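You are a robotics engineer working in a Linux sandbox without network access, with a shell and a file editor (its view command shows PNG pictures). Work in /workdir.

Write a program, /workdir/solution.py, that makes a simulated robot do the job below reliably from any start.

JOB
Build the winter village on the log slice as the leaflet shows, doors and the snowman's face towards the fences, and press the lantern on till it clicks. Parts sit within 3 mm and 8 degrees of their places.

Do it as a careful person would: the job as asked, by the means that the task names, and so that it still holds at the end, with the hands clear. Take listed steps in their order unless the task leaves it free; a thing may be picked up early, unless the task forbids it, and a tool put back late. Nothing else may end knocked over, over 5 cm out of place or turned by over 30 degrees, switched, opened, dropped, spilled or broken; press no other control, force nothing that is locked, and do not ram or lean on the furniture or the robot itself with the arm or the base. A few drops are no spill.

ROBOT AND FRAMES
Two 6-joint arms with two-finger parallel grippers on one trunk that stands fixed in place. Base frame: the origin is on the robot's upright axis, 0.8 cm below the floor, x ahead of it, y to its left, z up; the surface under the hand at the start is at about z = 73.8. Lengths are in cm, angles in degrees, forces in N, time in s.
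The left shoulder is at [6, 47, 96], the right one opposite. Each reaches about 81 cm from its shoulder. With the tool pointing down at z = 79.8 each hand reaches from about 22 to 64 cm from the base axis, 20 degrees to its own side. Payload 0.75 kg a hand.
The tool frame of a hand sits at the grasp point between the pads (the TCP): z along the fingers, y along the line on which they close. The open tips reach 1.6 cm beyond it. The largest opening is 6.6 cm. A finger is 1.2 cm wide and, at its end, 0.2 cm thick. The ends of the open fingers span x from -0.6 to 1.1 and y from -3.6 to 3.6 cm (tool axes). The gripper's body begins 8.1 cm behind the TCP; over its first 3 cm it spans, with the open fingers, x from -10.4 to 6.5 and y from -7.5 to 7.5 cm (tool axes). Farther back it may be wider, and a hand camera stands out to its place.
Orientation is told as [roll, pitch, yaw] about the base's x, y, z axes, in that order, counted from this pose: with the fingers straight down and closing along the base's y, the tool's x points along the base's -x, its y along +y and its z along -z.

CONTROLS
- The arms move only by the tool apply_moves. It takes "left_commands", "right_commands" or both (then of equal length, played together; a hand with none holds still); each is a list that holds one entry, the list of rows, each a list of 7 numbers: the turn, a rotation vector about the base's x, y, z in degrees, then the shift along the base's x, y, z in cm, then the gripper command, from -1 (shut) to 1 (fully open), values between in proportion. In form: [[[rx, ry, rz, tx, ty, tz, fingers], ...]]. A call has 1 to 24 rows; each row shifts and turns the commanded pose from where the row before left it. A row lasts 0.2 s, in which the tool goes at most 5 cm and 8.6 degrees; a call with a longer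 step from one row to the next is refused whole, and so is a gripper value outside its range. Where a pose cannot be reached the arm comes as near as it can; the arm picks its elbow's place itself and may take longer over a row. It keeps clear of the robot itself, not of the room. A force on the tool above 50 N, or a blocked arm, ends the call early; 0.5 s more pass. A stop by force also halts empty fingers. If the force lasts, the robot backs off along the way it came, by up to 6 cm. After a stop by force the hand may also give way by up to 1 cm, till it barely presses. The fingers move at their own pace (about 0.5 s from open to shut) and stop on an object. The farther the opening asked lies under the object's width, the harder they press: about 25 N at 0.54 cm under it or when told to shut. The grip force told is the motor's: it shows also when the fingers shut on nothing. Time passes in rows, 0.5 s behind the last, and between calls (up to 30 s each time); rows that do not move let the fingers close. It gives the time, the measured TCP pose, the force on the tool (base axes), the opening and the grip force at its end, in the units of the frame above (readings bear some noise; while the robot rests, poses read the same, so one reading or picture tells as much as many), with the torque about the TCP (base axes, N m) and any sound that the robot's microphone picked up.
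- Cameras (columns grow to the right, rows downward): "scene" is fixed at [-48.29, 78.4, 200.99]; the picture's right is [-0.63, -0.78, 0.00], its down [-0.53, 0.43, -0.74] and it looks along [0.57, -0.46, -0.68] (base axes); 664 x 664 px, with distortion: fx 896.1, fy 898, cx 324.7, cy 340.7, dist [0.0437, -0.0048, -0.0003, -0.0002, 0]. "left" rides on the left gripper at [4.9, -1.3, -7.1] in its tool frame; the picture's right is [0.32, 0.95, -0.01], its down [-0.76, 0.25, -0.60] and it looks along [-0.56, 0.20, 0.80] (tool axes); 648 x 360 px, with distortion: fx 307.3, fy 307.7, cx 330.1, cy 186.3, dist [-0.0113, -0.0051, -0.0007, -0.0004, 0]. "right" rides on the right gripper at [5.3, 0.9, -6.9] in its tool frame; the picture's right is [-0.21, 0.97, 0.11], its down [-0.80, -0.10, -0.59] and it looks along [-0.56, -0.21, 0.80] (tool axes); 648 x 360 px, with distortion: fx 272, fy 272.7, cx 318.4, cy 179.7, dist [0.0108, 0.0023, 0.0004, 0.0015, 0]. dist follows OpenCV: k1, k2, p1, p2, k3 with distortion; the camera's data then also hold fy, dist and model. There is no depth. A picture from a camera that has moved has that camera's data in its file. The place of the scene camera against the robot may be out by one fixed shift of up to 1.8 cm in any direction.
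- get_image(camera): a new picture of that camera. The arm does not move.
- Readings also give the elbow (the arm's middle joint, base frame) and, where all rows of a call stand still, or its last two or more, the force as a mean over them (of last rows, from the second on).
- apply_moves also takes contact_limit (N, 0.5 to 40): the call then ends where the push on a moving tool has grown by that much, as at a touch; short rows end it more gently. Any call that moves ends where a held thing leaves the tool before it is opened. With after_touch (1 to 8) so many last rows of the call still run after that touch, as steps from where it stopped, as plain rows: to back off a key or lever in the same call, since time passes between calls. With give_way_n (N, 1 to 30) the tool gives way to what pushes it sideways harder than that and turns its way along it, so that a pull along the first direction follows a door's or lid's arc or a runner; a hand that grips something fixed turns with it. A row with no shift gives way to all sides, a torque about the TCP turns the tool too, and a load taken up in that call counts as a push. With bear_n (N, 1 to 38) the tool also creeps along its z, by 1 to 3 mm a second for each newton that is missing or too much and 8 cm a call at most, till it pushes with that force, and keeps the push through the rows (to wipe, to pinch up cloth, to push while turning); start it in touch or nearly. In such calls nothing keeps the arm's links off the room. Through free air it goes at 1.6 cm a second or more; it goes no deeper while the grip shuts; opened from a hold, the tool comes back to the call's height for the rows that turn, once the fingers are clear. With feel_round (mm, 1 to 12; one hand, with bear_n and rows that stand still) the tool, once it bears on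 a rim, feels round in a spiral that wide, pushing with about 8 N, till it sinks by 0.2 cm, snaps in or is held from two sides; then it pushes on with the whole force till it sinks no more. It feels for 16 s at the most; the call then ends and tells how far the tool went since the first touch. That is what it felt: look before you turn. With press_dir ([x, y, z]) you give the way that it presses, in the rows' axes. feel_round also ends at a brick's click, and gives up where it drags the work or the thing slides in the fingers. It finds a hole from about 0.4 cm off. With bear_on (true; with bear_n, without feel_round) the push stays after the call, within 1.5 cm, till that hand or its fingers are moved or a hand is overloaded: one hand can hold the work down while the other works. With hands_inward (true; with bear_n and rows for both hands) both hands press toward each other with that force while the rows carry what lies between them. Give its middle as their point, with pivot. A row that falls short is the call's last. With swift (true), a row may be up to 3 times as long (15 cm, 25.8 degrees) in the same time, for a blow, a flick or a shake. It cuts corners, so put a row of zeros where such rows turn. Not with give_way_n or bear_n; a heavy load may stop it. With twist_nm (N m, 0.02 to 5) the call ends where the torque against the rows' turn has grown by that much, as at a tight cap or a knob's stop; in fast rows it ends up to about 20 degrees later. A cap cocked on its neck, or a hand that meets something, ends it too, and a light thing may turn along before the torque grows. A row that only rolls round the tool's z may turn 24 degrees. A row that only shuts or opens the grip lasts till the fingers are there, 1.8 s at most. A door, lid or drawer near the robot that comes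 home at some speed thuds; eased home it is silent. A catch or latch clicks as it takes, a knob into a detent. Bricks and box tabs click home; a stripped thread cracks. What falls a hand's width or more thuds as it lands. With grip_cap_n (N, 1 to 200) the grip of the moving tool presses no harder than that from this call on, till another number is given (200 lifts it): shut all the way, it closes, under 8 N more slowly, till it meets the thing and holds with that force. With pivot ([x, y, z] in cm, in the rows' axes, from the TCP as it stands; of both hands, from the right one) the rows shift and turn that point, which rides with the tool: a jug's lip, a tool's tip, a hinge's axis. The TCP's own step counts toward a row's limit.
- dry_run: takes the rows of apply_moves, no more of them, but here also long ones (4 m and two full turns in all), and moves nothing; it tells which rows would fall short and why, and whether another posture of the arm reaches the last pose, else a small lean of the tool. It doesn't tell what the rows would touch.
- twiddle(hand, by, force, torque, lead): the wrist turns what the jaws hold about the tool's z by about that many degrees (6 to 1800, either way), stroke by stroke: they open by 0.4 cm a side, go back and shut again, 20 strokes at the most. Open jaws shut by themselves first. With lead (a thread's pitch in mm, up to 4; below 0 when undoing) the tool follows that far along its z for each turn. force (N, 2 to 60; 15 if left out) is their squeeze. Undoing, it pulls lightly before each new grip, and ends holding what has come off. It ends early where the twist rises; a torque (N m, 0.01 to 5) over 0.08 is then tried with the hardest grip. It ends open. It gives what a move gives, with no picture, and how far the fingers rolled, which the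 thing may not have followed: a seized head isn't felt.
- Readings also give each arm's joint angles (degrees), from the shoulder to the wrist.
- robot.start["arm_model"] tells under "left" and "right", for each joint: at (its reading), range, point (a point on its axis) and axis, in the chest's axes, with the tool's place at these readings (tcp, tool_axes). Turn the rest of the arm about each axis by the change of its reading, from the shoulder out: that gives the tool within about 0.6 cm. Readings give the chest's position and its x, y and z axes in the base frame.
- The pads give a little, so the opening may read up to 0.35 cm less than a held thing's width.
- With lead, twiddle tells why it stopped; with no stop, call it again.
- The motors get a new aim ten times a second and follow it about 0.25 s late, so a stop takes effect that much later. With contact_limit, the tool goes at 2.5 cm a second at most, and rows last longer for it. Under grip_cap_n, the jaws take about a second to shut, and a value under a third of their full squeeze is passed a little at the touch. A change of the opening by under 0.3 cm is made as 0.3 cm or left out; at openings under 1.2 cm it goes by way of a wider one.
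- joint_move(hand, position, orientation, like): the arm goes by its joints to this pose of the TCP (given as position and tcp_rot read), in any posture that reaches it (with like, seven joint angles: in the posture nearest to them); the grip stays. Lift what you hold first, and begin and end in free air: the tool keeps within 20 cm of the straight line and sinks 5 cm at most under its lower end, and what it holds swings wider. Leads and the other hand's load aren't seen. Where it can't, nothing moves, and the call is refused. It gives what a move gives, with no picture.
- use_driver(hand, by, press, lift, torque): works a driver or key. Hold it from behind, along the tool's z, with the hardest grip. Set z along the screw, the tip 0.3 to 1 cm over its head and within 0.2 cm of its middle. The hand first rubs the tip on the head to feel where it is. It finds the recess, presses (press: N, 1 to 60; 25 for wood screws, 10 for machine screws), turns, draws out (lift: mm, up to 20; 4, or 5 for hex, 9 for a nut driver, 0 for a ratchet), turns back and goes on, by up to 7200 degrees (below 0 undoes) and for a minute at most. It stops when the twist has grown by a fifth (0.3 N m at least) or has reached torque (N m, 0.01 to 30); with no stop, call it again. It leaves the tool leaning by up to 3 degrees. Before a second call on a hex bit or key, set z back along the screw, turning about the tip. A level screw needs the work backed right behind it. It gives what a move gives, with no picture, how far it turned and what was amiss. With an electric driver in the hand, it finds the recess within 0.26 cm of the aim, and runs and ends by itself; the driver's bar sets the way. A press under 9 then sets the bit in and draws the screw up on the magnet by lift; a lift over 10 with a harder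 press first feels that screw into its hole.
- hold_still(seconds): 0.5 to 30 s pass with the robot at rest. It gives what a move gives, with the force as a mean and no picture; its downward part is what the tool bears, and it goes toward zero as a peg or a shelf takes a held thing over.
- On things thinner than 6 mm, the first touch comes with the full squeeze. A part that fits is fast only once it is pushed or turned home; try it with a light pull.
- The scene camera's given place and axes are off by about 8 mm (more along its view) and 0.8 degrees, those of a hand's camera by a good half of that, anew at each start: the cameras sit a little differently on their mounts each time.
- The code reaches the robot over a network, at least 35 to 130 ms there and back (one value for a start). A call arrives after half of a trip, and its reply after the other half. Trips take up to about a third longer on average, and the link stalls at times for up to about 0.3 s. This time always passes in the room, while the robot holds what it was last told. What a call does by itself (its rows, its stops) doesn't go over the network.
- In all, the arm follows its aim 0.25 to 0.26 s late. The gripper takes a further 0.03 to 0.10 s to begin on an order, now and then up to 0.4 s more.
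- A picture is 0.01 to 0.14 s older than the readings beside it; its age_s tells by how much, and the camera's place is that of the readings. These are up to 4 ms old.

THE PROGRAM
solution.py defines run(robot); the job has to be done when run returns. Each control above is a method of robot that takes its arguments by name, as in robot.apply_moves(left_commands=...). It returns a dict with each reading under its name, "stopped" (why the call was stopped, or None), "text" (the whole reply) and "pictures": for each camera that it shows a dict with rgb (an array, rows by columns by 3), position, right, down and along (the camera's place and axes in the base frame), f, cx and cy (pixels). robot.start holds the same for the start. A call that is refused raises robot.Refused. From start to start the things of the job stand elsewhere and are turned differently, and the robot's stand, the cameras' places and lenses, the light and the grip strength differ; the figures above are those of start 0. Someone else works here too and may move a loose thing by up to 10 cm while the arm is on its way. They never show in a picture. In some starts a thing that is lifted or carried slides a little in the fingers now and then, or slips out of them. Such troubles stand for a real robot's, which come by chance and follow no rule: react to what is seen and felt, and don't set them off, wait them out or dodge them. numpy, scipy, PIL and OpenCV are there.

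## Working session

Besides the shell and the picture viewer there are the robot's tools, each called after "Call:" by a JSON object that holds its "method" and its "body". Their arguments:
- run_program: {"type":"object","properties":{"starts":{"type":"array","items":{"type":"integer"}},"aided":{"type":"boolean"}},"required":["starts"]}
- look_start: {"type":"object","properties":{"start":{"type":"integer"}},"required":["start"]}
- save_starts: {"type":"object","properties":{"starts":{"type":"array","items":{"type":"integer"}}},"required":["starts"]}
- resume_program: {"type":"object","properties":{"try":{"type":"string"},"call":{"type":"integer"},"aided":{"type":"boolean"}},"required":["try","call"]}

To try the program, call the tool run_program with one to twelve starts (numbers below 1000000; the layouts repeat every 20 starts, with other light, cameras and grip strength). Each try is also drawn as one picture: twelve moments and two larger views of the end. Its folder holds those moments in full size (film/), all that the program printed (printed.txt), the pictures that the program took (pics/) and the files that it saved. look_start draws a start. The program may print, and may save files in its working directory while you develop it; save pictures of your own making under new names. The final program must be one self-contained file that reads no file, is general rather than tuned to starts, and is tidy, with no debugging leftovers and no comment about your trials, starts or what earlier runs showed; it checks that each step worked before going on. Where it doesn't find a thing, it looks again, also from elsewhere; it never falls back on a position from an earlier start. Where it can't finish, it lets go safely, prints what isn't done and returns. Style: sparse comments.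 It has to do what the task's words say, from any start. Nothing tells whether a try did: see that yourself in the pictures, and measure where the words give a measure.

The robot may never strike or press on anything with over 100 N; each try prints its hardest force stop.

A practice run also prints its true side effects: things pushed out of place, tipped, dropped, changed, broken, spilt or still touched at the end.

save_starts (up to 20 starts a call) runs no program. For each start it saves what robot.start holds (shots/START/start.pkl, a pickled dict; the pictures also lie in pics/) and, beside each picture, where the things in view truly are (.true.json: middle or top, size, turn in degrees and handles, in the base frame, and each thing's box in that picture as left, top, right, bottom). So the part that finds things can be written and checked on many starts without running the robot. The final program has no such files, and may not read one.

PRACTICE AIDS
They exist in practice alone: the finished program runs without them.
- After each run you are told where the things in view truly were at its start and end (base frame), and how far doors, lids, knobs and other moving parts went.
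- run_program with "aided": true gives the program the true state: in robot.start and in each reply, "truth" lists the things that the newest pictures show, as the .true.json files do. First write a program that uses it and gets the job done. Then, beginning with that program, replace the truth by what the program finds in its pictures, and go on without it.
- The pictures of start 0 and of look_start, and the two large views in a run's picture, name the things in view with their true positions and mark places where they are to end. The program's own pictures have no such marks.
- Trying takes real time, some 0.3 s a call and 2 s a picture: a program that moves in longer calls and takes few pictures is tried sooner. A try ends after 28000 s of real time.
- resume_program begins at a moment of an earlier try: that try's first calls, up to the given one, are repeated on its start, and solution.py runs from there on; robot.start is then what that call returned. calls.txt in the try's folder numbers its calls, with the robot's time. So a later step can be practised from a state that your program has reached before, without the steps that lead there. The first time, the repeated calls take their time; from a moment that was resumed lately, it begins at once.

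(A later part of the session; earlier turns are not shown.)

Call:
{"method": "run_program", "body": {"starts": [64,66,68,72,75,77,78,79,81,87,89,94]}}

```text
start 64: the program ran to its end; ended at 1196 s after 734 calls; force stops 0; side effects: none; picture: runs/017_start64/film.png
truly, at the start (base frame, cm): log slice middle [51.6, 2.9, 76.3], turned -100.0 degrees; white church middle [62.1, 26.0, 77.6], turned -103.0 degrees; white tower middle [37.6, 37.7, 79.7], turned -50.0 degrees; red cottage middle [60.6, -19.5, 77.3], turned 151.0 degrees; blue church roof middle [55.6, 26.4, 76.6], turned 71.0 degrees; brown cottage roof middle [53.2, -19.6, 76.6], turned -106.0 degrees; blue spire middle [54.7, 40.0, 77.6], turned -180.0 degrees; tall green fir middle [45.0, 40.1, 79.4], turned 66.0 degrees; tall green fir middle [60.1, -27.3, 79.4], turned -105.0 degrees; small teal spruce middle [62.5, 37.0, 78.4], turned 31.0 degrees; small teal spruce middle [53.6, -27.5, 78.4], turned -43.0 degrees; snowman body middle [46.9, -29.7, 77.4], turned -177.0 degrees; snowman head middle [47.8, -20.3, 76.6], turned -76.0 degrees; top hat middle [36.6, -29.9, 76.0], turned 78.0 degrees; lamp post middle [46.2, 29.8, 77.6], turned 62.0 degrees; short picket fence middle [36.7, 27.1, 77.2], turned 72.0 degrees
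truly, at the end (base frame, cm): log slice middle [49.9, 5.8, 76.3], turned -97.0 degrees; white church middle [55.8, 4.7, 79.2], turned -97.0 degrees; white tower middle [56.3, 9.1, 81.3], turned -97.0 degrees; red cottage middle [49.2, -4.7, 78.9], turned -97.0 degrees; blue church roof middle [55.8, 4.7, 82.6], turned -96.0 degrees; brown cottage roof middle [49.2, -4.7, 82.0], turned -97.0 degrees; blue spire middle [56.3, 9.1, 87.6], turned -85.0 degrees; tall green fir middle [55.0, 15.7, 81.0], turned 74.0 degrees; tall green fir middle [56.2, -2.8, 81.0], turned -74.0 degrees; small teal spruce middle [48.3, 18.3, 80.0], turned 46.0 degrees; small teal spruce middle [42.6, -3.7, 80.0], turned 82.0 degrees; snowman body middle [47.7, 2.5, 79.0], turned 174.0 degrees; snowman head middle [47.3, 2.5, 82.1], turned -97.0 degrees; top hat middle [47.7, 2.5, 83.9], turned 26.0 degrees; lamp post middle [48.9, 10.4, 80.0], turned -86.0 degrees; short picket fence middle [42.3, 11.7, 78.8], turned -97.0 degrees

start 66: the program ran to its end; ended at 1197 s after 707 calls; force stops 0; side effects: none; picture: runs/017_start66/film.png
truly, at the start (base frame, cm): log slice middle [45.5, -2.6, 76.2], turned -80.0 degrees; white church middle [60.0, 21.6, 77.5], turned 14.0 degrees; white tower middle [46.1, -33.2, 79.6], turned 174.0 degrees; red cottage middle [56.0, -22.3, 77.2], turned 97.0 degrees; blue church roof middle [50.7, 23.8, 76.5], turned 29.0 degrees; brown cottage roof middle [46.0, -26.1, 76.5], turned 142.0 degrees; blue spire middle [58.6, 32.7, 77.5], turned 0.0 degrees; tall green fir middle [44.5, 30.4, 79.4], turned 110.0 degrees; tall green fir middle [55.6, -37.1, 79.4], turned 26.0 degrees; small teal spruce middle [50.9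, 34.8, 78.4], turned 174.0 degrees; small teal spruce middle [38.5, 32.3, 78.4], turned -61.0 degrees; snowman body middle [38.8, -33.2, 77.3], turned -139.0 degrees; snowman head middle [39.1, -25.8, 76.5], turned 84.0 degrees; top hat middle [29.7, -32.4, 75.9], turned 24.0 degrees; lamp post middle [43.4, 24.5, 77.5], turned 158.0 degrees; short picket fence middle [37.7, 21.2, 77.1], turned 77.0 degrees
truly, at the end (base frame, cm): log slice middle [45.7, -2.7, 76.2], turned -79.0 degrees; white church middle [51.7, -2.0, 79.1], turned -79.0 degrees; white tower middle [50.9, 2.4, 81.2], turned -79.0 degrees; red cottage middle [48.1, -12.9, 78.8], turned -79.0 degrees; blue church roof middle [51.7, -2.0, 82.5], turned 100.0 degrees; brown cottage roof middle [48.1, -12.9, 81.9], turned 101.0 degrees; blue spire middle [50.8, 2.4, 87.5], turned -79.0 degrees; tall green fir middle [47.7, 8.4, 81.0], turned 42.0 degrees; tall green fir middle [54.2, -9.1, 81.0], turned -159.0 degrees; small teal spruce middle [40.5, 8.8, 80.0], turned -46.0 degrees; small teal spruce middle [41.4, -13.8, 80.0], turned 45.0 degrees; snowman body middle [44.6, -6.5, 78.9], turned 89.0 degrees; snowman head middle [44.2, -6.5, 82.1], turned -81.0 degrees; top hat middle [44.5, -6.5, 83.8], turned -26.0 degrees; lamp post middle [43.4, 1.4, 79.9], turned 89.0 degrees; short picket fence middle [36.7, 0.7, 78.7], turned 100.0 degrees

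start 68: the program ran to its end; ended at 49 s after 25 calls; force stops 0; side effects: none; picture: runs/017_start68/film.png
truly, at the start (base frame, cm): log slice middle [39.5, -12.5, 74.8], turned -105.0 degrees; white church middle [54.1, 7.8, 76.1], turned -59.0 degrees; white tower middle [57.4, 21.0, 78.2], turned -111.0 degrees; red cottage middle [48.3, -35.0, 75.8], turned 157.0 degrees; blue church roof middle [48.8, 13.8, 75.1], turned -2.0 degrees; brown cottage roof middle [39.6, -34.1, 75.1], turned 102.0 degrees; blue spire middle [34.5, 25.7, 76.1], turned -61.0 degrees; tall green fir middle [42.6, 24.4, 77.9], turned 8.0 degrees; tall green fir middle [43.9, -44.3, 77.9], turned -40.0 degrees; small teal spruce middle [50.3, 22.5, 76.9], turned -84.0 degrees; small teal spruce middle [35.6, -46.8, 76.9], turned 176.0 degrees; snowman body middle [28.5, -41.2, 75.9], turned -107.0 degrees; snowman head middle [29.1, -35.8, 75.1], turned 147.0 degrees; top hat middle [22.4, -39.3, 74.5], turned 42.0 degrees; lamp post middle [41.5, 14.1, 76.1], turned -16.0 degrees; short picket fence middle [33.7, 14.0, 75.7], turned 84.0 degrees
truly, at the end (base frame, cm): log slice middle [39.5, -12.5, 74.8], turned -105.0 degrees; white church middle [54.1, 7.8, 76.1], turned -59.0 degrees; white tower middle [57.4, 21.0, 78.2], turned -111.0 degrees; red cottage middle [48.3, -35.0, 75.8], turned 157.0 degrees; blue church roof middle [48.8, 13.8, 75.1], turned -2.0 degrees; brown cottage roof middle [39.6, -34.1, 75.1], turned 102.0 degrees; blue spire middle [34.5, 25.7, 76.1], turned -61.0 degrees; tall green fir middle [42.6, 24.4, 77.9], turned 8.0 degrees; tall green fir middle [43.9, -44.3, 77.9], turned -40.0 degrees; small teal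 spruce middle [50.3, 22.5, 76.9], turned -84.0 degrees; small teal spruce middle [35.6, -46.8, 76.9], turned 176.0 degrees; snowman body middle [28.5, -41.2, 75.9], turned -107.0 degrees; snowman head middle [29.1, -35.8, 75.1], turned 147.0 degrees; top hat middle [22.4, -39.3, 74.5], turned 42.0 degrees; lamp post middle [41.5, 14.1, 76.1], turned -16.0 degrees; short picket fence middle [33.7, 14.0, 75.7], turned 84.0 degrees
Not finished: the log slice was not seen well enough. Not in place: fence, fence, cottage, church, tower, brown roof, blue roof, spire, snowman body, snowman head, hat, lamp post, lantern, fir, fir, spruce, spruce. Lantern clicked: False.

start 72: the program ran to its end; ended at 1566 s after 947 calls; force stops 0; side effects: none; picture: runs/017_start72/film.png
truly, at the start (base frame, cm): log slice middle [45.0, 4.4, 75.7], turned -86.0 degrees; white church middle [59.2, 23.5, 77.1], turned 105.0 degrees; white tower middle [40.6, -32.0, 79.1], turned -107.0 degrees; red cottage middle [52.1, -18.6, 76.8], turned 3.0 degrees; blue church roof middle [50.0, 25.9, 76.0], turned -134.0 degrees; brown cottage roof middle [43.9, -17.6, 76.0], turned 61.0 degrees; blue spire middle [53.9, 35.3, 77.0], turned -37.0 degrees; tall green fir middle [46.2, 36.4, 78.9], turned 160.0 degrees; tall green fir middle [51.0, -30.1, 78.9], turned -27.0 degrees; small teal spruce middle [36.8, 37.5, 77.9], turned -104.0 degrees; small teal spruce middle [59.5, 38.1, 77.9], turned 74.0 degrees; snowman body middle [33.8, -26.4, 76.9], turned -85.0 degrees; snowman head middle [35.2, -21.1, 76.1], turned -144.0 degrees; top hat middle [23.8, -27.8, 75.4], turned 99.0 degrees; lamp post middle [43.4, 29.7, 77.0], turned 42.0 degrees; short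 picket fence middle [37.1, 27.9, 76.6], turned -137.0 degrees
truly, at the end (base frame, cm): log slice middle [45.4, 4.6, 75.7], turned -86.0 degrees; white church middle [51.4, 4.6, 78.7], turned -86.0 degrees; white tower middle [51.1, 9.0, 80.7], turned -86.0 degrees; red cottage middle [46.7, -5.8, 78.4], turned -86.0 degrees; blue church roof middle [51.4, 4.6, 82.0], turned -86.0 degrees; brown cottage roof middle [46.7, -5.8, 81.4], turned -86.0 degrees; blue spire middle [51.1, 9.0, 87.0], turned 36.0 degrees; tall green fir middle [48.6, 15.4, 80.5], turned -94.0 degrees; tall green fir middle [53.1, -2.6, 80.5], turned 132.0 degrees; small teal spruce middle [41.5, 16.5, 79.5], turned 18.0 degrees; small teal spruce middle [39.9, -6.0, 79.5], turned 111.0 degrees; snowman body middle [43.8, 1.0, 78.5], turned 44.0 degrees; snowman head middle [43.5, 0.9, 81.6], turned -84.0 degrees; top hat middle [43.8, 1.0, 83.4], turned -13.0 degrees; lamp post middle [43.6, 9.0, 79.4], turned -23.0 degrees; short picket fence middle [36.8, 9.0, 78.2], turned -86.0 degrees

start 75: the program ran to its end; ended at 1319 s after 792 calls; force stops 0; side effects: none; picture: runs/017_start75/film.png
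truly, at the start (base frame, cm): log slice middle [47.6, -3.7, 75.8], turned -81.0 degrees; white church middle [60.2, 17.4, 77.1], turned 112.0 degrees; white tower middle [46.2, -38.3, 79.2], turned 91.0 degrees; red cottage middle [53.0, -28.2, 76.8], turned 133.0 degrees; blue church roof middle [51.4, 18.8, 76.1], turned -20.0 degrees; brown cottage roof middle [45.9, -28.3, 76.1], turned 107.0 degrees; blue spire middle [53.5, 24.9, 77.1], turned 163.0 degrees; tall green fir middle [48.5, 27.7, 79.0], turned -60.0 degrees; tall green fir middle [51.3, -40.2, 79.0], turned 168.0 degrees; small teal spruce middle [63.3, 26.4, 78.0], turned 64.0 degrees; small teal spruce middle [38.1, 30.8, 78.0], turned 30.0 degrees; snowman body middle [36.0, -38.7, 76.9], turned 25.0 degrees; snowman head middle [38.1, -30.9, 76.1], turned 74.0 degrees; top hat middle [30.0, -35.0, 75.5], turned 129.0 degrees; lamp post middle [45.5, 19.4, 77.1], turned 71.0 degrees; short picket fence middle [36.8, 16.4, 76.7], turned -70.0 degrees
truly, at the end (base frame, cm): log slice middle [44.5, -4.0, 75.8], turned -87.0 degrees; white church middle [50.5, -4.1, 78.7], turned -87.0 degrees; white tower middle [50.2, 0.4, 80.8], turned -87.0 degrees; red cottage middle [45.6, -14.4, 78.4], turned -87.0 degrees; blue church roof middle [50.5, -4.1, 82.1], turned 93.0 degrees; brown cottage roof middle [45.6, -14.4, 81.5], turned 93.0 degrees; blue spire middle [50.2, 0.4, 87.1], turned -3.0 degrees; tall green fir middle [47.9, 6.7, 80.6], turned 10.0 degrees; tall green fir middle [52.1, -11.4, 80.6], turned 6.0 degrees; small teal spruce middle [38.9, -14.5, 79.6], turned 76.0 degrees; small teal spruce middle [40.8, 8.1, 79.6], turned 139.0 degrees; snowman body middle [42.9, -7.6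, 78.5], turned -122.0 degrees; snowman head middle [42.5, -7.6, 81.7], turned -88.0 degrees; top hat middle [42.9, -7.6, 83.5], turned 62.0 degrees; lamp post middle [42.8, 0.5, 79.5], turned -5.0 degrees; short picket fence middle [36.0, 0.5, 78.3], turned 93.0 degrees

start 77: the program ran to its end; ended at 1195 s after 756 calls; force stops 0; side effects: none; picture: runs/017_start77/film.png
truly, at the start (base frame, cm): log slice middle [44.3, 18.7, 75.3], turned -97.0 degrees; white church middle [53.0, 40.7, 76.6], turned -78.0 degrees; white tower middle [53.6, -15.3, 78.7], turned -36.0 degrees; red cottage middle [55.9, -5.5, 76.3], turned 73.0 degrees; blue church roof middle [44.3, 41.0, 75.6], turned 34.0 degrees; brown cottage roof middle [48.5, -7.6, 75.6], turned -11.0 degrees; blue spire middle [29.0, 47.9, 76.6], turned -85.0 degrees; tall green fir middle [35.3, 50.5, 78.4], turned 172.0 degrees; tall green fir middle [58.3, -17.3, 78.4], turned -34.0 degrees; small teal spruce middle [44.7, 49.0, 77.4], turned 40.0 degrees; small teal spruce middle [50.1, 50.6, 77.4], turned -82.0 degrees; snowman body middle [45.2, -17.8, 76.4], turned -84.0 degrees; snowman head middle [41.3, -8.6, 75.6], turned 88.0 degrees; top hat middle [35.0, -16.5, 75.0], turned 7.0 degrees; lamp post middle [37.7, 41.2, 76.6], turned -100.0 degrees; short picket fence middle [32.0, 38.2, 76.2], turned -76.0 degrees
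truly, at the end (base frame, cm): log slice middle [45.3, 18.5, 75.3], turned -97.0 degrees; white church middle [51.3, 17.4, 78.2], turned -97.0 degrees; white tower middle [51.8, 21.8, 80.3], turned -97.0 degrees; red cottage middle [44.6, 8.1, 77.9], turned -97.0 degrees; blue church roof middle [51.3, 17.4, 81.6], turned -97.0 degrees; brown cottage roof middle [44.6, 8.1, 81.0], turned 83.0 degrees; blue spire middle [51.7, 21.8, 86.6], turned -112.0 degrees; tall green fir middle [50.6, 28.5, 80.0], turned -129.0 degrees; tall green fir middle [51.5, 9.9, 80.0], turned 36.0 degrees; small teal spruce middle [43.9, 31.0, 79.0], turned 142.0 degrees; small teal spruce middle [37.9, 9.1, 79.0], turned 123.0 degrees; snowman body middle [43.1, 15.3, 78.0], turned -141.0 degrees; snowman head middle [42.8, 15.3, 81.1], turned -97.0 degrees; top hat middle [43.1, 15.2, 82.9], turned 3.0 degrees; lamp post middle [44.4, 23.2, 79.0], turned 164.0 degrees; short picket fence middle [37.8, 24.5, 77.8], turned 83.0 degrees

start 78: the program ran to its end; ended at 1377 s after 824 calls; force stops 0; side effects: none; picture: runs/017_start78/film.png
truly, at the start (base frame, cm): log slice middle [45.6, 8.9, 75.8], turned -70.0 degrees; white church middle [57.7, 30.3, 77.2], turned 87.0 degrees; white tower middle [33.6, 38.3, 79.2], turned 152.0 degrees; red cottage middle [58.2, -12.4, 76.9], turned 135.0 degrees; blue church roof middle [47.6, 30.2, 76.1], turned 43.0 degrees; brown cottage roof middle [50.5, -14.6, 76.1], turned 74.0 degrees; blue spire middle [45.0, 40.9, 77.1], turned -158.0 degrees; tall green fir middle [38.3, 41.6, 79.0], turned -82.0 degrees; tall green fir middle [60.2, -22.5, 79.0], turned 76.0 degrees; small teal spruce middle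 [53.9, -23.8, 78.0], turned -120.0 degrees; small teal spruce middle [57.5, 40.5, 78.0], turned -50.0 degrees; snowman body middle [42.6, -26.0, 77.0], turned 168.0 degrees; snowman head middle [43.5, -20.0, 76.2], turned 41.0 degrees; top hat middle [38.4, -26.9, 75.5], turned -40.0 degrees; lamp post middle [40.1, 32.2, 77.1], turned -67.0 degrees; short picket fence middle [31.7, 31.0, 76.7], turned 124.0 degrees
truly, at the end (base frame, cm): log slice middle [43.1, 10.3, 75.8], turned -76.0 degrees; white church middle [49.0, 11.4, 78.8], turned -76.0 degrees; white tower middle [47.9, 15.6, 80.8], turned -76.0 degrees; red cottage middle [46.1, 0.3, 78.5], turned -76.0 degrees; blue church roof middle [49.0, 11.3, 82.1], turned 104.0 degrees; brown cottage roof middle [46.1, 0.3, 81.5], turned 104.0 degrees; blue spire middle [47.9, 15.7, 87.1], turned -79.0 degrees; tall green fir middle [44.5, 21.4, 80.6], turned 166.0 degrees; tall green fir middle [51.9, 4.5, 80.6], turned 2.0 degrees; small teal spruce middle [39.5, -1.1, 79.6], turned 9.0 degrees; small teal spruce middle [37.3, 21.4, 79.6], turned 22.0 degrees; snowman body middle [42.2, 6.5, 78.6], turned 15.0 degrees; snowman head middle [41.8, 6.4, 81.7], turned -77.0 degrees; top hat middle [42.1, 6.5, 83.5], turned -113.0 degrees; lamp post middle [40.6, 14.3, 79.5], turned -172.0 degrees; short picket fence middle [33.9, 13.2, 78.3], turned -76.0 degrees

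start 79: the program ran to its end; ended at 1228 s after 729 calls; force stops 0; side effects: none; picture: runs/017_start79/film.png
truly, at the start (base frame, cm): log slice middle [49.9, 3.2, 76.3], turned -99.0 degrees; white church middle [62.9, 26.2, 77.6], turned -2.0 degrees; white tower middle [60.7, 35.5, 79.7], turned 154.0 degrees; red cottage middle [61.7, -19.0, 77.3], turned 134.0 degrees; blue church roof middle [52.5, 26.8, 76.6], turned -54.0 degrees; brown cottage roof middle [52.1, -18.9, 76.6], turned -37.0 degrees; blue spire middle [53.8, 37.4, 77.6], turned -177.0 degrees; tall green fir middle [46.3, 35.4, 79.5], turned 162.0 degrees; tall green fir middle [62.0, -27.8, 79.5], turned -110.0 degrees; small teal spruce middle [34.5, 38.5, 78.5], turned 4.0 degrees; small teal spruce middle [53.1, -27.0, 78.5], turned -51.0 degrees; snowman body middle [48.0, -29.3, 77.4], turned -11.0 degrees; snowman head middle [47.0, -20.7, 76.6], turned 94.0 degrees; top hat middle [37.5, -31.6, 76.0], turned -126.0 degrees; lamp post middle [45.0, 29.5, 77.6], turned -126.0 degrees; short picket fence middle [36.7, 27.3, 77.2], turned -46.0 degrees
truly, at the end (base frame, cm): log slice middle [46.7, 5.2, 76.3], turned -92.0 degrees; white church middle [52.7, 4.6, 79.2], turned -92.0 degrees; white tower middle [52.8, 9.0, 81.3], turned -92.0 degrees; red cottage middle [46.8, -5.3, 78.9], turned -92.0 degrees; blue church roof middle [52.7, 4.6, 82.6], turned 88.0 degrees; brown cottage roof middle [46.8, -5.3, 82.0], turned -92.0 degrees; blue spire middle [52.8, 9.0, 87.6], turned -93.0 degrees; tall green fir middle [51.1, 15.5, 81.1], turned 180.0 degrees; tall green fir middle [53.5, -2.9, 81.1], turned -64.0 degrees; small teal spruce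 middle [44.2, 17.5, 80.1], turned 142.0 degrees; small teal spruce middle [40.1, -4.7, 80.1], turned 145.0 degrees; snowman body middle [44.7, 1.8, 79.0], turned 90.0 degrees; snowman head middle [44.3, 1.8, 82.2], turned -92.0 degrees; top hat middle [44.7, 1.8, 83.9], turned -176.0 degrees; lamp post middle [45.3, 9.8, 80.0], turned 146.0 degrees; short picket fence middle [38.7, 10.6, 78.8], turned 88.0 degrees

start 81: the program ran to its end; ended at 1242 s after 720 calls; force stops 0; side effects: none; picture: runs/017_start81/film.png
truly, at the start (base frame, cm): log slice middle [46.9, 3.2, 75.1], turned -73.0 degrees; white church middle [57.0, 24.7, 76.5], turned 92.0 degrees; white tower middle [33.9, 33.1, 78.5], turned -171.0 degrees; red cottage middle [57.7, -21.8, 76.2], turned 171.0 degrees; blue church roof middle [47.6, 23.8, 75.4], turned 166.0 degrees; brown cottage roof middle [49.8, -19.5, 75.4], turned -176.0 degrees; blue spire middle [50.3, -32.0, 76.4], turned 59.0 degrees; tall green fir middle [39.9, 34.5, 78.3], turned -14.0 degrees; tall green fir middle [58.6, -30.6, 78.3], turned -104.0 degrees; small teal spruce middle [52.1, 35.3, 77.3], turned -117.0 degrees; small teal spruce middle [45.7, 35.1, 77.3], turned 98.0 degrees; snowman body middle [41.7, -33.2, 76.3], turned -174.0 degrees; snowman head middle [43.6, -24.9, 75.5], turned 142.0 degrees; top hat middle [35.9, -33.8, 74.8], turned 27.0 degrees; short picket fence middle [34.4, 22.8, 76.0], turned -77.0 degrees; short picket fence middle [36.5, -25.2, 76.0], turned 88.0 degrees
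truly, at the end (base frame, cm): log slice middle [43.9, 2.6, 75.1], turned -82.0 degrees; white church middle [49.9, 3.0, 78.1], turned -82.0 degrees; white tower middle [49.2, 7.4, 80.1], turned -82.0 degrees; red cottage middle [45.9, -7.7, 77.8], turned -82.0 degrees; blue church roof middle [49.9, 3.0, 81.4], turned -82.0 degrees; brown cottage roof middle [45.9, -7.7, 80.8], turned -82.0 degrees; blue spire middle [49.3, 7.4, 86.4], turned 22.0 degrees; tall green fir middle [46.4, 13.5, 79.9], turned -22.0 degrees; tall green fir middle [52.2, -4.1, 79.9], turned -6.0 degrees; small teal spruce middle [39.2, -8.4, 78.9], turned -50.0 degrees; small teal spruce middle [39.1, 14.2, 78.9], turned -132.0 degrees; snowman body middle [42.6, -1.2, 77.9], turned 24.0 degrees; snowman head middle [42.2, -1.2, 81.0], turned -82.0 degrees; top hat middle [42.5, -1.2, 82.8], turned -36.0 degrees; lamp post middle [41.7, 6.8, 78.8], turned -26.0 degrees; short picket fence middle [35.1, 6.3, 77.6], turned -82.0 degrees

start 87: the program ran to its end; ended at 1314 s after 773 calls; force stops 0; side effects: none; picture: runs/017_start87/film.png
truly, at the start (base frame, cm): log slice middle [49.9, 12.6, 75.1], turned -105.0 degrees; white church middle [63.0, 35.2, 76.4], turned 131.0 degrees; white tower middle [63.0, 45.5, 78.5], turned 14.0 degrees; red cottage middle [63.5, -6.0, 76.1], turned 45.0 degrees; blue church roof middle [53.5, 36.9, 75.4], turned 23.0 degrees; brown cottage roof middle [52.7, -10.7, 75.4], turned 9.0 degrees; blue spire middle [37.3, 45.7, 76.4], turned -76.0 degrees; tall green fir middle [47.0, 48.3, 78.2], turned 155.0 degrees; tall green fir middle [61.7, -17.5, 78.2], turned -13.0 degrees; small teal spruce middle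 [54.4, 48.7, 77.2], turned 165.0 degrees; small teal spruce middle [56.1, -18.3, 77.2], turned -76.0 degrees; snowman body middle [45.6, -20.6, 76.2], turned -44.0 degrees; snowman head middle [45.1, -10.5, 75.4], turned -143.0 degrees; top hat middle [35.8, -19.5, 74.8], turned -81.0 degrees; lamp post middle [46.0, 39.5, 76.4], turned -46.0 degrees; short picket fence middle [38.4, 34.6, 76.0], turned -178.0 degrees
truly, at the end (base frame, cm): log slice middle [47.8, 12.4, 75.1], turned -111.0 degrees; white church middle [53.3, 9.8, 78.0], turned -111.0 degrees; white tower middle [54.9, 14.0, 80.1], turned -111.0 degrees; red cottage middle [44.6, 2.4, 77.7], turned -111.0 degrees; blue church roof middle [53.3, 9.8, 81.4], turned -111.0 degrees; brown cottage roof middle [44.6, 2.4, 80.8], turned 69.0 degrees; blue spire middle [54.9, 14.0, 86.4], turned 12.0 degrees; tall green fir middle [55.3, 20.8, 79.8], turned 176.0 degrees; tall green fir middle [51.8, 2.5, 79.8], turned 66.0 degrees; small teal spruce middle [49.4, 24.8, 78.8], turned -96.0 degrees; small teal spruce middle [38.4, 5.0, 78.8], turned -62.0 degrees; snowman body middle [44.9, 9.7, 77.8], turned -65.0 degrees; snowman head middle [44.6, 9.9, 80.9], turned -111.0 degrees; top hat middle [44.9, 9.8, 82.7], turned 38.0 degrees; lamp post middle [48.0, 17.1, 78.8], turned 87.0 degrees; short picket fence middle [41.9, 19.9, 77.6], turned -111.0 degrees

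start 89: the program ran to its end; ended at 1245 s after 774 calls; force stops 0; side effects: none; picture: runs/017_start89/film.png
truly, at the start (base frame, cm): log slice middle [45.7, 16.0, 75.1], turned -68.0 degrees; white church middle [53.3, 40.3, 76.5], turned -123.0 degrees; white tower middle [27.9, 46.7, 78.5], turned 57.0 degrees; red cottage middle [61.2, -1.0, 76.2], turned -159.0 degrees; blue church roof middle [43.6, 43.8, 75.4], turned -89.0 degrees; brown cottage roof middle [53.3, -4.9, 75.4], turned -6.0 degrees; blue spire middle [49.4, 55.2, 76.4], turned 71.0 degrees; tall green fir middle [35.8, 50.0, 78.3], turned -153.0 degrees; tall green fir middle [63.4, -13.4, 78.3], turned -107.0 degrees; small teal spruce middle [58.7, -11.4, 77.3], turned 129.0 degrees; small teal spruce middle [41.1, 51.0, 77.3], turned -11.0 degrees; snowman body middle [47.9, -17.4, 76.3], turned 71.0 degrees; snowman head middle [45.0, -7.4, 75.5], turned -109.0 degrees; top hat middle [40.3, -15.8, 74.8], turned 76.0 degrees; lamp post middle [36.2, 41.3, 76.4], turned 77.0 degrees; short picket fence middle [29.2, 38.4, 76.0], turned -141.0 degrees
truly, at the end (base frame, cm): log slice middle [42.8, 15.8, 75.1], turned -74.0 degrees; white church middle [48.7, 17.1, 78.1], turned -74.0 degrees; white tower middle [47.5, 21.3, 80.1], turned -74.0 degrees; red cottage middle [46.2, 5.8, 77.8], turned -74.0 degrees; blue church roof middle [48.7, 17.1, 81.4], turned -74.0 degrees; brown cottage roof middle [46.2, 5.7, 80.8], turned 106.0 degrees; blue spire middle [47.5, 21.2, 86.4], turned -70.0 degrees; tall green fir middle [43.7, 26.9, 79.9], turned -45.0 degrees; tall green fir middle [51.9, 10.3, 79.9], turned -25.0 degrees; small teal spruce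 middle [39.7, 4.2, 78.9], turned 163.0 degrees; small teal spruce middle [36.5, 26.6, 78.9], turned -69.0 degrees; snowman body middle [42.0, 11.9, 77.9], turned -80.0 degrees; snowman head middle [41.7, 11.8, 81.0], turned -74.0 degrees; top hat middle [42.0, 11.9, 82.8], turned -177.0 degrees; lamp post middle [40.1, 19.7, 78.8], turned -58.0 degrees; short picket fence middle [33.5, 18.3, 77.6], turned -74.0 degrees

start 94: the program ran to its end; ended at 1390 s after 853 calls; force stops 0; side effects: none; picture: runs/017_start94/film.png
truly, at the start (base frame, cm): log slice middle [54.9, 3.6, 75.3], turned -87.0 degrees; white church middle [61.1, 27.0, 76.6], turned 131.0 degrees; white tower middle [60.5, -28.9, 78.7], turned -171.0 degrees; red cottage middle [66.2, -17.4, 76.3], turned -79.0 degrees; blue church roof middle [52.6, 31.6, 75.6], turned 77.0 degrees; brown cottage roof middle [60.0, -18.7, 75.6], turned 29.0 degrees; blue spire middle [35.5, 38.6, 76.6], turned 158.0 degrees; tall green fir middle [42.7, 39.2, 78.5], turned -109.0 degrees; tall green fir middle [66.8, -28.2, 78.5], turned 104.0 degrees; small teal spruce middle [51.0, 41.2, 77.5], turned -79.0 degrees; small teal spruce middle [62.2, 38.6, 77.5], turned -53.0 degrees; snowman body middle [53.1, -25.4, 76.4], turned -24.0 degrees; snowman head middle [50.6, -19.8, 75.6], turned -73.0 degrees; top hat middle [46.5, -26.9, 75.0], turned 110.0 degrees; lamp post middle [45.9, 30.2, 76.6], turned 74.0 degrees; short picket fence middle [39.9, 27.5, 76.2], turned 47.0 degrees
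truly, at the end (base frame, cm): log slice middle [51.2, 3.7, 75.3], turned -79.0 degrees; white church middle [57.2, 4.4, 78.2], turned -79.0 degrees; white tower middle [56.3, 8.7, 80.3], turned -79.0 degrees; red cottage middle [53.7, -6.5, 77.9], turned -79.0 degrees; blue church roof middle [57.2, 4.4, 81.6], turned 101.0 degrees; brown cottage roof middle [53.6, -6.5, 81.0], turned 102.0 degrees; tall green fir middle [53.1, 14.7, 80.1], turned 101.0 degrees; tall green fir middle [59.8, -2.6, 80.1], turned 151.0 degrees; small teal spruce middle [45.9, 15.0, 79.1], turned 62.0 degrees; small teal spruce middle [47.1, -7.6, 79.1], turned -32.0 degrees; snowman body middle [50.1, -0.1, 78.0], turned -83.0 degrees; snowman head middle [49.7, -0.2, 81.2], turned -80.0 degrees; top hat middle [50.1, -0.1, 82.9], turned 170.0 degrees; lamp post middle [48.9, 7.8, 79.0], turned 17.0 degrees; short picket fence middle [42.2, 7.0, 77.8], turned 101.0 degrees; short picket fence middle [43.7, -0.7, 77.8], turned -79.0 degrees
```

```bash
cd /workdir && wc -l dev/src/*.py && python3 dev/summ.py 017 | head -120
```

```text
  104 dev/src/10_geom.py
   87 dev/src/20_shapes.py
   64 dev/src/25_parts.py
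  254 dev/src/30_vision.py
  157 dev/src/35_find.py
  204 dev/src/40_arm.py
  341 dev/src/45_site.py
  231 dev/src/50_survey.py
  155 dev/src/55_plan.py
  277 dev/src/60_handle.py
  111 dev/src/70_job.py
 1985 total
64 ['733', '1191', '53'] survey search spruce 4 1.07 ; 566:firL0/10 a2
66 ['706', '1193', '46'] 216:towR1/35 a2; 323:spiL0/20 lost
68 ['24', '44', '6'] 
72 ['946', '1561', '73'] 488:lamposL0/5 a5; 560:lanL0/10 [the held thing left th]; 610:firL0/5 lost; 719:firR1/20 a9
75 ['791', '1315', '88'] 518:lanR0/10 lost
77 ['755', '1191', '57'] survey search fir 4 1.70 
78 ['823', '1372', '90'] 134:fenR0/10 a2; 277:towL0/5 a2; 676:insL0/0 lost
79 ['728', '1223', '58'] survey search tower 4 1.81 ; 488:lanR0/35 [the held thing left th]; 538:firL0/5 a2; 582:firR0/-25 lost
81 ['719', '1238', '60'] 629:sprL0/25 a2
87 ['772', '1310', '111'] survey search tower 4 1.92 ; survey search lantern 4 1.70 ; 243:chuL1/5 lost
89 ['773', '1241', '104'] 233:chuL0/0 lost; 552:lanL0/5 [the held thing left th]
94 ['852', '1384', '88'] 364:brorooR1/15 a2; 430:blurooL0/30 [the held thing left th] DROP lost; 500:bodR0/25 a2; 598:lamposL0/10 a2
```

```bash
cd /workdir && cat dev/src/45_site.py
```

```text
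# ---------------------------------------------------------------- the work place

def hand_points(width):
    """Points on the underside of a hand, in the tool's frame."""
    shares = np.r_[0, .07, .15, .25:1.01:.125][:, None, None]
    tip = (FINGER_TIP[:4] + shares * (FINGER_TIP[4:] - FINGER_TIP[:4])).reshape(-1, 2, 3)
    finger = np.concatenate([*tip, tip.mean(1), FINGER_ROOT]) + [0, width / 2, 0]
    return np.concatenate([finger, finger * [1, -1, 1],
                           grid(np.linspace(-3.3, 3.5, 4), np.linspace(-7.8, 7.8, 9), [-7.7]),
                           grid([-3.3, 3.5], np.linspace(-7.8, 7.8, 9), [-12.5]),
                           grid([3.5, 6.8], [-2.7, -.9, .9, 2.7], [-5.3, -8.5]),
                           grid(np.linspace(-12.8, -5, 5), [-2.8, -.9, .9, 2.8], [-9.5]),
                           grid([-12.8], [-2.8, 0, 2.8], [-13, -17]),
                           grid([-4, 4], [-3.3, 0, 3.3], [-15, -18, -21, -24])])


class Relief:
    """A map of the heights of things, each given by its corners."""
    CELL, CORNER = 0.2, np.array([0, -80])

    def __init__(self, hulls):
        heights = np.zeros((800, 500), np.float32)
        for corners in sorted(hulls, key=lambda corners: corners[:, 2].max()):
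            outline = cv2.convexHull(np.int32(np.rint((corners[:, :2] - self.CORNER) / self.CELL)))
            cv2.fillConvexPoly(heights, outline, float(corners[:, 2].max()))
        self.maps = {0: heights}

    def height(self, points, margin=0):
        """The greatest height within margin of each point."""
        cells = round(margin / self.CELL)
        if cells not in self.maps:
            self.maps[cells] = cv2.dilate(self.maps[0], cv2.getStructuringElement(cv2.MORPH_ELLIPSE, (2 * cells + 1,) * 2))
        return sample(self.maps[cells], (points[..., :2] - self.CORNER) / self.CELL, cv2.INTER_NEAREST)

    def gap(self, points, margin):
        return np.min(points[..., 2] - self.height(points, margin), -1)


ROUND = 24
LEANS = np.arange(-175, 181, 5) * DEG
TIP = np.array([0.43, 0, 1.6])


def grip(height, width, yaw=0, bite=0.0, span=0.0, cost=0.0):
    """A hold at a height on a part's axis; the fingertips reach bite beyond it and must clear span."""
    grasps = tool_pose(height * UP, yaw * DEG, LEANS) @ shift(bite * UP - TIP)
    return grasps, width, max(span, width), cost


class Kind:
    """How a sort of part is recognised, held and joined.

    turns: how often its outline repeats round its axis; joint: size and depth of what fits together;
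    mark: two points on the door or nose, the distance to its surroundings, the colours that set it off.
    """

    def __init__(self, turns, joint, *grips, mark=None, sure=0.24, bristly=False):
        self.turns = turn(2, np.arange(turns) * 2 * np.pi / turns)
        self.round, self.bristly = turns == ROUND, bristly
        self.joint, self.depth, self.mark, self.sure = np.array(joint[:2]), joint[2], mark, sure
        grasps, self.widths, self.spans, self.costs = map(np.array, zip(*grips))
        self.grasps = self.turns[:, None, None] @ grasps


def door(x, y):
    return [x, y, .9], [x, y, 1.7], .85, [-1, 0, 0]


NOSE = [0, -1.35, 1.45], [0, -1.7, 1.45], .55, [1, 0, -1]
KINDS = {
    'cottage': Kind(2, (4.2, 3.2, .8), grip(2.3, 3.2), grip(2.3, 4.2, 90, cost=.3), grip(3, 3.2, cost=1.5), grip(3, 4.2, 90, cost=2),
                    mark=door(.82, -1.62)),
    'blue roof': Kind(2, (3, 1.6, .7), grip(.55, 4.4, bite=.15), grip(.9, 5.6, 90)),
    'brown roof': Kind(2, (2.2, 1.2, .7), grip(.55, 4, bite=.15, cost=1.5), grip(.9, 4.8, 90)),
    'spire': Kind(ROUND, (1, 1, .7), grip(.65, 2.9, bite=.2)),
    'tower': Kind(4, (2.8, 2.8, .8), grip(4, 2.8), grip(6.3, 2.8, cost=1), mark=door(0, -1.42)),
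    'church': Kind(2, (5, 3.6, .8), grip(2.5, 3.6), grip(2.5, 5, 90, cost=.5), grip(3.5, 3.6, cost=1.5), grip(3.5, 5, 90, cost=2),
                   mark=door(0, -1.82)),
    'snowman body': Kind(ROUND, (2.6, 2.6, .8), grip(2.37, 3.4, bite=.7)),
    'snowman head': Kind(ROUND, (.8, .8, .7), grip(1.4, 2.4, bite=.6), mark=NOSE),
    'fence': Kind(2, (5.6, 1.4, .8), grip(3, .6, bite=.6, span=1.4), grip(3, 5.6, 90, bite=.3, cost=2)),
    'spruce': Kind(ROUND, (2.4, 2.4, .8), grip(3, 2.6, bite=1.2, span=3.1), grip(1.6, 2.4, span=3.1, cost=4),
                   sure=.14, bristly=True),
    'fir': Kind(ROUND, (3, 3, .8), grip(3.2, 3.55, bite=1, span=3.7), grip(3.2, 3.6, bite=.5, span=3.7, cost=3),
                sure=.14, bristly=True),
    'lamp post': Kind(ROUND, (2.1, 2.1, .8), grip(2.6, 1.2, span=1.6), grip(4, 1.2, span=1.6, cost=1), sure=.17),
    'lantern': Kind(ROUND, (.6, .6, .78), grip(.85, 1.6, bite=.25, span=1.9)),
    'hat': Kind(ROUND, (.6, .6, .59), grip(1.05, 1.6, bite=.25, span=1.8)),
}
KINDS['lamp'] = KINDS['lamp post']


class Part:
    """A part of the kit.

    faint: it was missed in a picture without having moved; dislike: extra cost of the grasps already tried.
    """

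    def __init__(self, name, pose):
        self.name, self.pose, self.faint, self.dislike = name, pose, False, 0

    @property
    def shape(self):
        return SHAPES[self.name]

    @property
    def kind(self):
        return KINDS[self.name]

    @property
    def middle(self):
        return carried(self.pose, self.shape.middle[None])[0]

    @property
    def top(self):
        return carried(self.pose, self.shape.corners)[:, 2].max()

    def hulls(self):
        return [carried(self.pose, solid.corners) for solid in self.shape.solids]

    def tiers(self):
        """The part as a stack of slabs, each as wide as all above it."""
        points = carried(self.pose, np.r_[self.shape.corners, self.shape.skin])
        levels = np.linspace(points[:, 2].min(), self.top, 9)
        return [np.minimum(points[points[:, 2] >= low], [np.inf, np.inf, high]) for low, high in zip(levels, levels[1:])]

    def overlaps(self, other):
        points = carried(inverse(other.pose) @ self.pose, self.shape.skin[:200])
        return np.mean(other.shape.distance(points) < 0.15) > 0.4


class Place:
    """Where a part belongs: on the slice or on the part in another place.

    side is the way along the slice's x on which a neighbour stands close.
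    """

    def __init__(self, name, offset, base=None, side=0):
        self.name, self.offset, self.base, self.side, self.part = name, shift(offset), base, side, None

    def pose(self, S):
        return (self.base.pose(S) if self.base else S) @ self.offset

    def seat(self, S):
        """Like pose, but right over the part below as it stands."""
        T = self.pose(S)
        if self.base:
            T[:2, 3] = (self.base.part.pose @ self.offset)[:2, 3]
        return T


def leaflet():
    """The places in the leaflet's order."""
    tower, church, cottage, *fences = ([x, y, RECESS] for x, y, _, _ in RECESSES)
    *trees, post, body = ([x, y, RECESS] for x, y, _ in BORES)
    cottage, church, tower = Place('cottage', cottage), Place('church', church, side=-1), Place('tower', tower, side=1)
    body, post = Place('snowman body', body), Place('lamp post', post)
    head = Place('snowman head', 4 * UP, body)
    return [*(Place('fence', spot) for spot in fences), cottage, church, tower,
            Place('brown roof', 3.8 * UP, cottage), Place('blue roof', 4.4 * UP, church, side=-1), Place('spire', 8.5 * UP, tower),
            body, head, Place('hat', 2.48 * UP, head), post, Place('lantern', 5.82 * UP, post),
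            *(Place(name, spot) for name, spot in zip(['fir', 'fir', 'spruce', 'spruce'], trees))]


class Site:
    """The arms and what is known of the things on the table."""

    def __init__(self, robot):
        self.robot = robot
        self.arms = [Arm(robot, name) for name in ('left', 'right')]
        self.places, self.parts, self.busy = leaflet(), [], None
        self.home = self.post_hole = None
        scene = View(robot.start['pictures']['scene'])
        S = fit_slice([scene], search_slice(scene, 76.8), firmness(1, 10, 3, .5), [5, 3, 2, 2])[0]
        self.slice = shift(S[:3, 3]) @ turn(2, heading(S))
        self.mat = find_mat([scene], self.slice)

    @property
    def clicked(self):
        return any(arm.clicked for arm in self.arms)

    def ground(self):
        long, wide = MAT_HALF
        return [grid([0, 100], [-80, 80], [self.slice[2, 3] + TABLE]),
                carried(self.mat, grid([-long, long], [-wide, wide], [0])),
                carried(self.slice, SLICE_POINTS * [1.045, 1.055, 1])]

    def relief(self, *without):
        """All that a hand must stay clear of; the leaflet rises behind the mat."""
        long, wide = MAT_HALF
        hulls = self.ground() + [grid([0, 18], [-80, 80], [87])] + [arm.shoulder + grid([-7, 7], [-8, 8], [2]) for arm in self.arms]
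        hulls += [carried(self.mat, grid([-80, 80], [wide + behind, 90], [1.7 * behind - 2])) for behind in range(2, 18)]
        if len(self.parts) < len(self.places):
            hulls.append(carried(self.mat, grid([-long - 6, long + 6], [-wide - 6, wide], [9.5])))
        return Relief(hulls + [tier for part in self.parts if part not in without for tier in part.tiers()])

    def focused(self, views, part):
        """The views without the things that stand before a part, and without what is under ground.

        Bristles have an outline only in a coarse picture, so each view of a tree is split in two.
        """
        floor, found = Relief(self.ground()).height(part.middle[None])[0] - 0.15, []
        for view in views:
            eye = view.pose[:3, 3]
            view = view.without([hull for other in self.parts if other is not part for hull in other.hulls()
                                 if length(hull.mean(0) - eye) < length(part.middle - eye)])
            view.floor = floor
            if part.kind.bristly:
                found.append(view.coarsened(np.clip(0.11 * view.focal[0] / length(part.middle - eye), 1, 6)))
                view = view.without([carried(part.pose, part.shape.solids[1].corners * [1.1, 1.1, 1])])
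            found.append(view)
        return found

    def loose(self):
        return [part for part in self.parts if all(part is not place.part for place in self.places)]

    def bears(self, part):
        """Whether a part is over the slice."""
        return length(carried(inverse(self.slice), part.middle[None])[0, :2] / [16.5, 12]) < 1

    def move_slice(self, S):
        for part in self.parts:
            if self.bears(part) and all(part is not arm.load for arm in self.arms):
                part.pose = S @ inverse(self.slice) @ part.pose
        self.slice = S

    def track_slice(self, views):
        """Follows small shifts of the slice. Gives the share of its edges that are met."""
        if not views:
            return 0
        views = [view.without([hull for part in self.parts for hull in part.hulls()]) for view in views]
        level = shift([*self.slice[:2, 3], self.mat[2, 3] - MAT]) @ turn(2, heading(self.slice))
        S, _, met = max((fit_slice(views, level, firmness(.1, 1, .2, .06), reaches)
                         for reaches in ([4, 3, 2, 2], [12, 8, 5, 3, 2, 2])), key=lambda found: found[2])
        note('   slice %.2f' % met, change(self.slice, S) / ([DEG] * 3 + [.1] * 3))
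        if met >= SLICE_SEEN:
            self.move_slice(S)
        return met

    def travel(self, arm, goal):
        """Goes up, across and down to goal. The other arm makes way first."""
        if self.busy not in (None, arm):
            self.park(self.busy)
        self.busy = arm
        relief, points = self.relief(arm.load), hand_points(max(arm.width, arm.opening))
        if arm.load:
            points = np.r_[points, carried(arm.hold, arm.load.shape.skin[:150])]
        for _ in range(3):
            arm.unlock()
            start = arm.tool
            for level in min(start[2, 3], goal[2, 3]) + np.arange(0, 30):
                a, b = (raised(T, max(level - T[2, 3], 0)) for T in (start, goal))
                across = arm.sweep(a, b)
                if relief.gap(carried(arm.tool_at(across), points), 2.4).min() > 1.5:
                    break
            if arm.follow(np.r_[arm.line(start, a), across, arm.line(b, goal)]) or arm.load and not arm.still_holds():
                return
            arm.go(raised(arm.tool, 4))
        raise Unfinished(f'the {arm.name} arm is held up')

    def park(self, arm):
        self.travel(arm, tool_pose(arm.shoulder + [24, 3 * np.sign(arm.shoulder[1]), 8], 0, 0))
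        self.busy = None

    def viewpoint(self, arm, target, distance, yaw, lean):
        """The free pose nearest to the wish from which the camera has target beside the fingers."""
        wish = [distance, arm.bearing(target) + yaw * DEG * np.sign(arm.shoulder[1]), lean * DEG]
        options = wish + grid(np.arange(-4, 17, 2), np.arange(-60, 61, 15) * DEG, np.arange(-30, 46, 5) * DEG)
        poses = tool_pose(np.zeros(3), options[:, 1], options[:, 2])
        ahead = carried(arm.mount(), options[:, :1] * unit(np.array([0, -0.3, 1])))
        poses[:, :3, 3] = target - carried(poses, ahead[:, None])[:, 0]
        poses = poses[np.argsort(length((options - wish) / [4, 25 * DEG, 10 * DEG]) + arm.tightness(poses))]
        poses = poses[arm.reaches(poses) & (poses[:, 0, 3] > 21)]
        poses = poses[self.relief().gap(carried(poses, hand_points(WIDEST)), 2.4) > 2]
        return poses[0] if len(poses) else None

    def look_at(self, arm, target, *wish):
        pose = self.viewpoint(arm, target, *wish)
        if pose is None:
            return None
        arm.opening = WIDEST
        self.travel(arm, pose)
        return arm.look()


# ---------------------------------------------------------------- calibration

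def fit_mount(arm):
    """Finds where the camera sits on the hand from how it sees the fingers."""
    views = []
    for opening in (4, WIDEST):
        arm.set_fingers(opening)
        view = arm.look()
        view.pose, view.clear = arm.given_mount, view.frame
        views.append(view)
    fits = [fit(views, finger_edges, shift(-ahead * arm.given_mount[:3, 2]), firmness(1, 1, .8, .8),
                [30, 20, 10, 6, 4, 2, 2], np.eye(4), PALENESS) for ahead in (-1, 0, 1, 1.8)]
    arm.fitted_mount = inverse(max(fits, key=lambda found: found[2])[0]) @ arm.given_mount


def solve_errors(site, sights):
    """The arms' errors and the slice's pose that agree best with all sightings of the slice."""
    spread = np.r_[ERROR_SPREAD, ERROR_SPREAD, 1e-4, 1e-4, .1, 3, 3, 3]

    def residuals(x):
        out = [x / spread]
        for arm, errors in zip(site.arms, x[:-6].reshape(2, -1)):
            if sights[arm]:
                q, seen, weight = map(np.array, zip(*sights[arm]))
                miss = change(nudged(site.slice, x[-6:]), arm.tool_at(q, errors) @ arm.mount(errors) @ seen)
                out.append((weight @ miss[..., None]).ravel())
        return np.concatenate(out)

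    x = least_squares(residuals, np.r_[site.arms[0].errors, site.arms[1].errors, np.zeros(6)], spread, 3)
    site.arms[0].errors, site.arms[1].errors = x[:-6].reshape(2, -1)
    S = nudged(site.slice, x[-6:] * [0, 0, 1, 1, 1, 1])
    site.slice, site.mat = S, S @ inverse(site.slice) @ site.mat


def calibrate(site):
    wishes = [(30, 0, 0), (28, 45, -10), (24, 100, 0), (26, 140, -10), (24, 40, 30),
              (24, 0, 35), (24, -45, 20), (26, -100, -5), (22, -20, -15)]
    sights = {arm: [] for arm in site.arms}
    site.park(site.arms[1])
    for arm in site.arms:
        site.travel(arm, site.viewpoint(arm, site.slice[:3, 3], *wishes[0]))
        fit_mount(arm)
        for wish in wishes:
            view = site.look_at(arm, site.slice[:3, 3], *wish)
            if view is None:
                continue
            S, information, met = find_slice(view, site.slice)
            if met > 0.55:
                weight = np.linalg.inv(np.linalg.inv(information) + np.linalg.inv(firmness(.08, .08, .04, .04)))
                sights[arm].append((view.q, inverse(view.pose) @ S, np.linalg.cholesky(weight).T))
                solve_errors(site, sights)
        note(arm.name, len(sights[arm]), arm.errors[:6] / DEG, site.slice[:3, 3], heading(site.slice) / DEG)
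        if len(sights[arm]) < 4:
            raise Unfinished('the log slice was not seen well enough')
```

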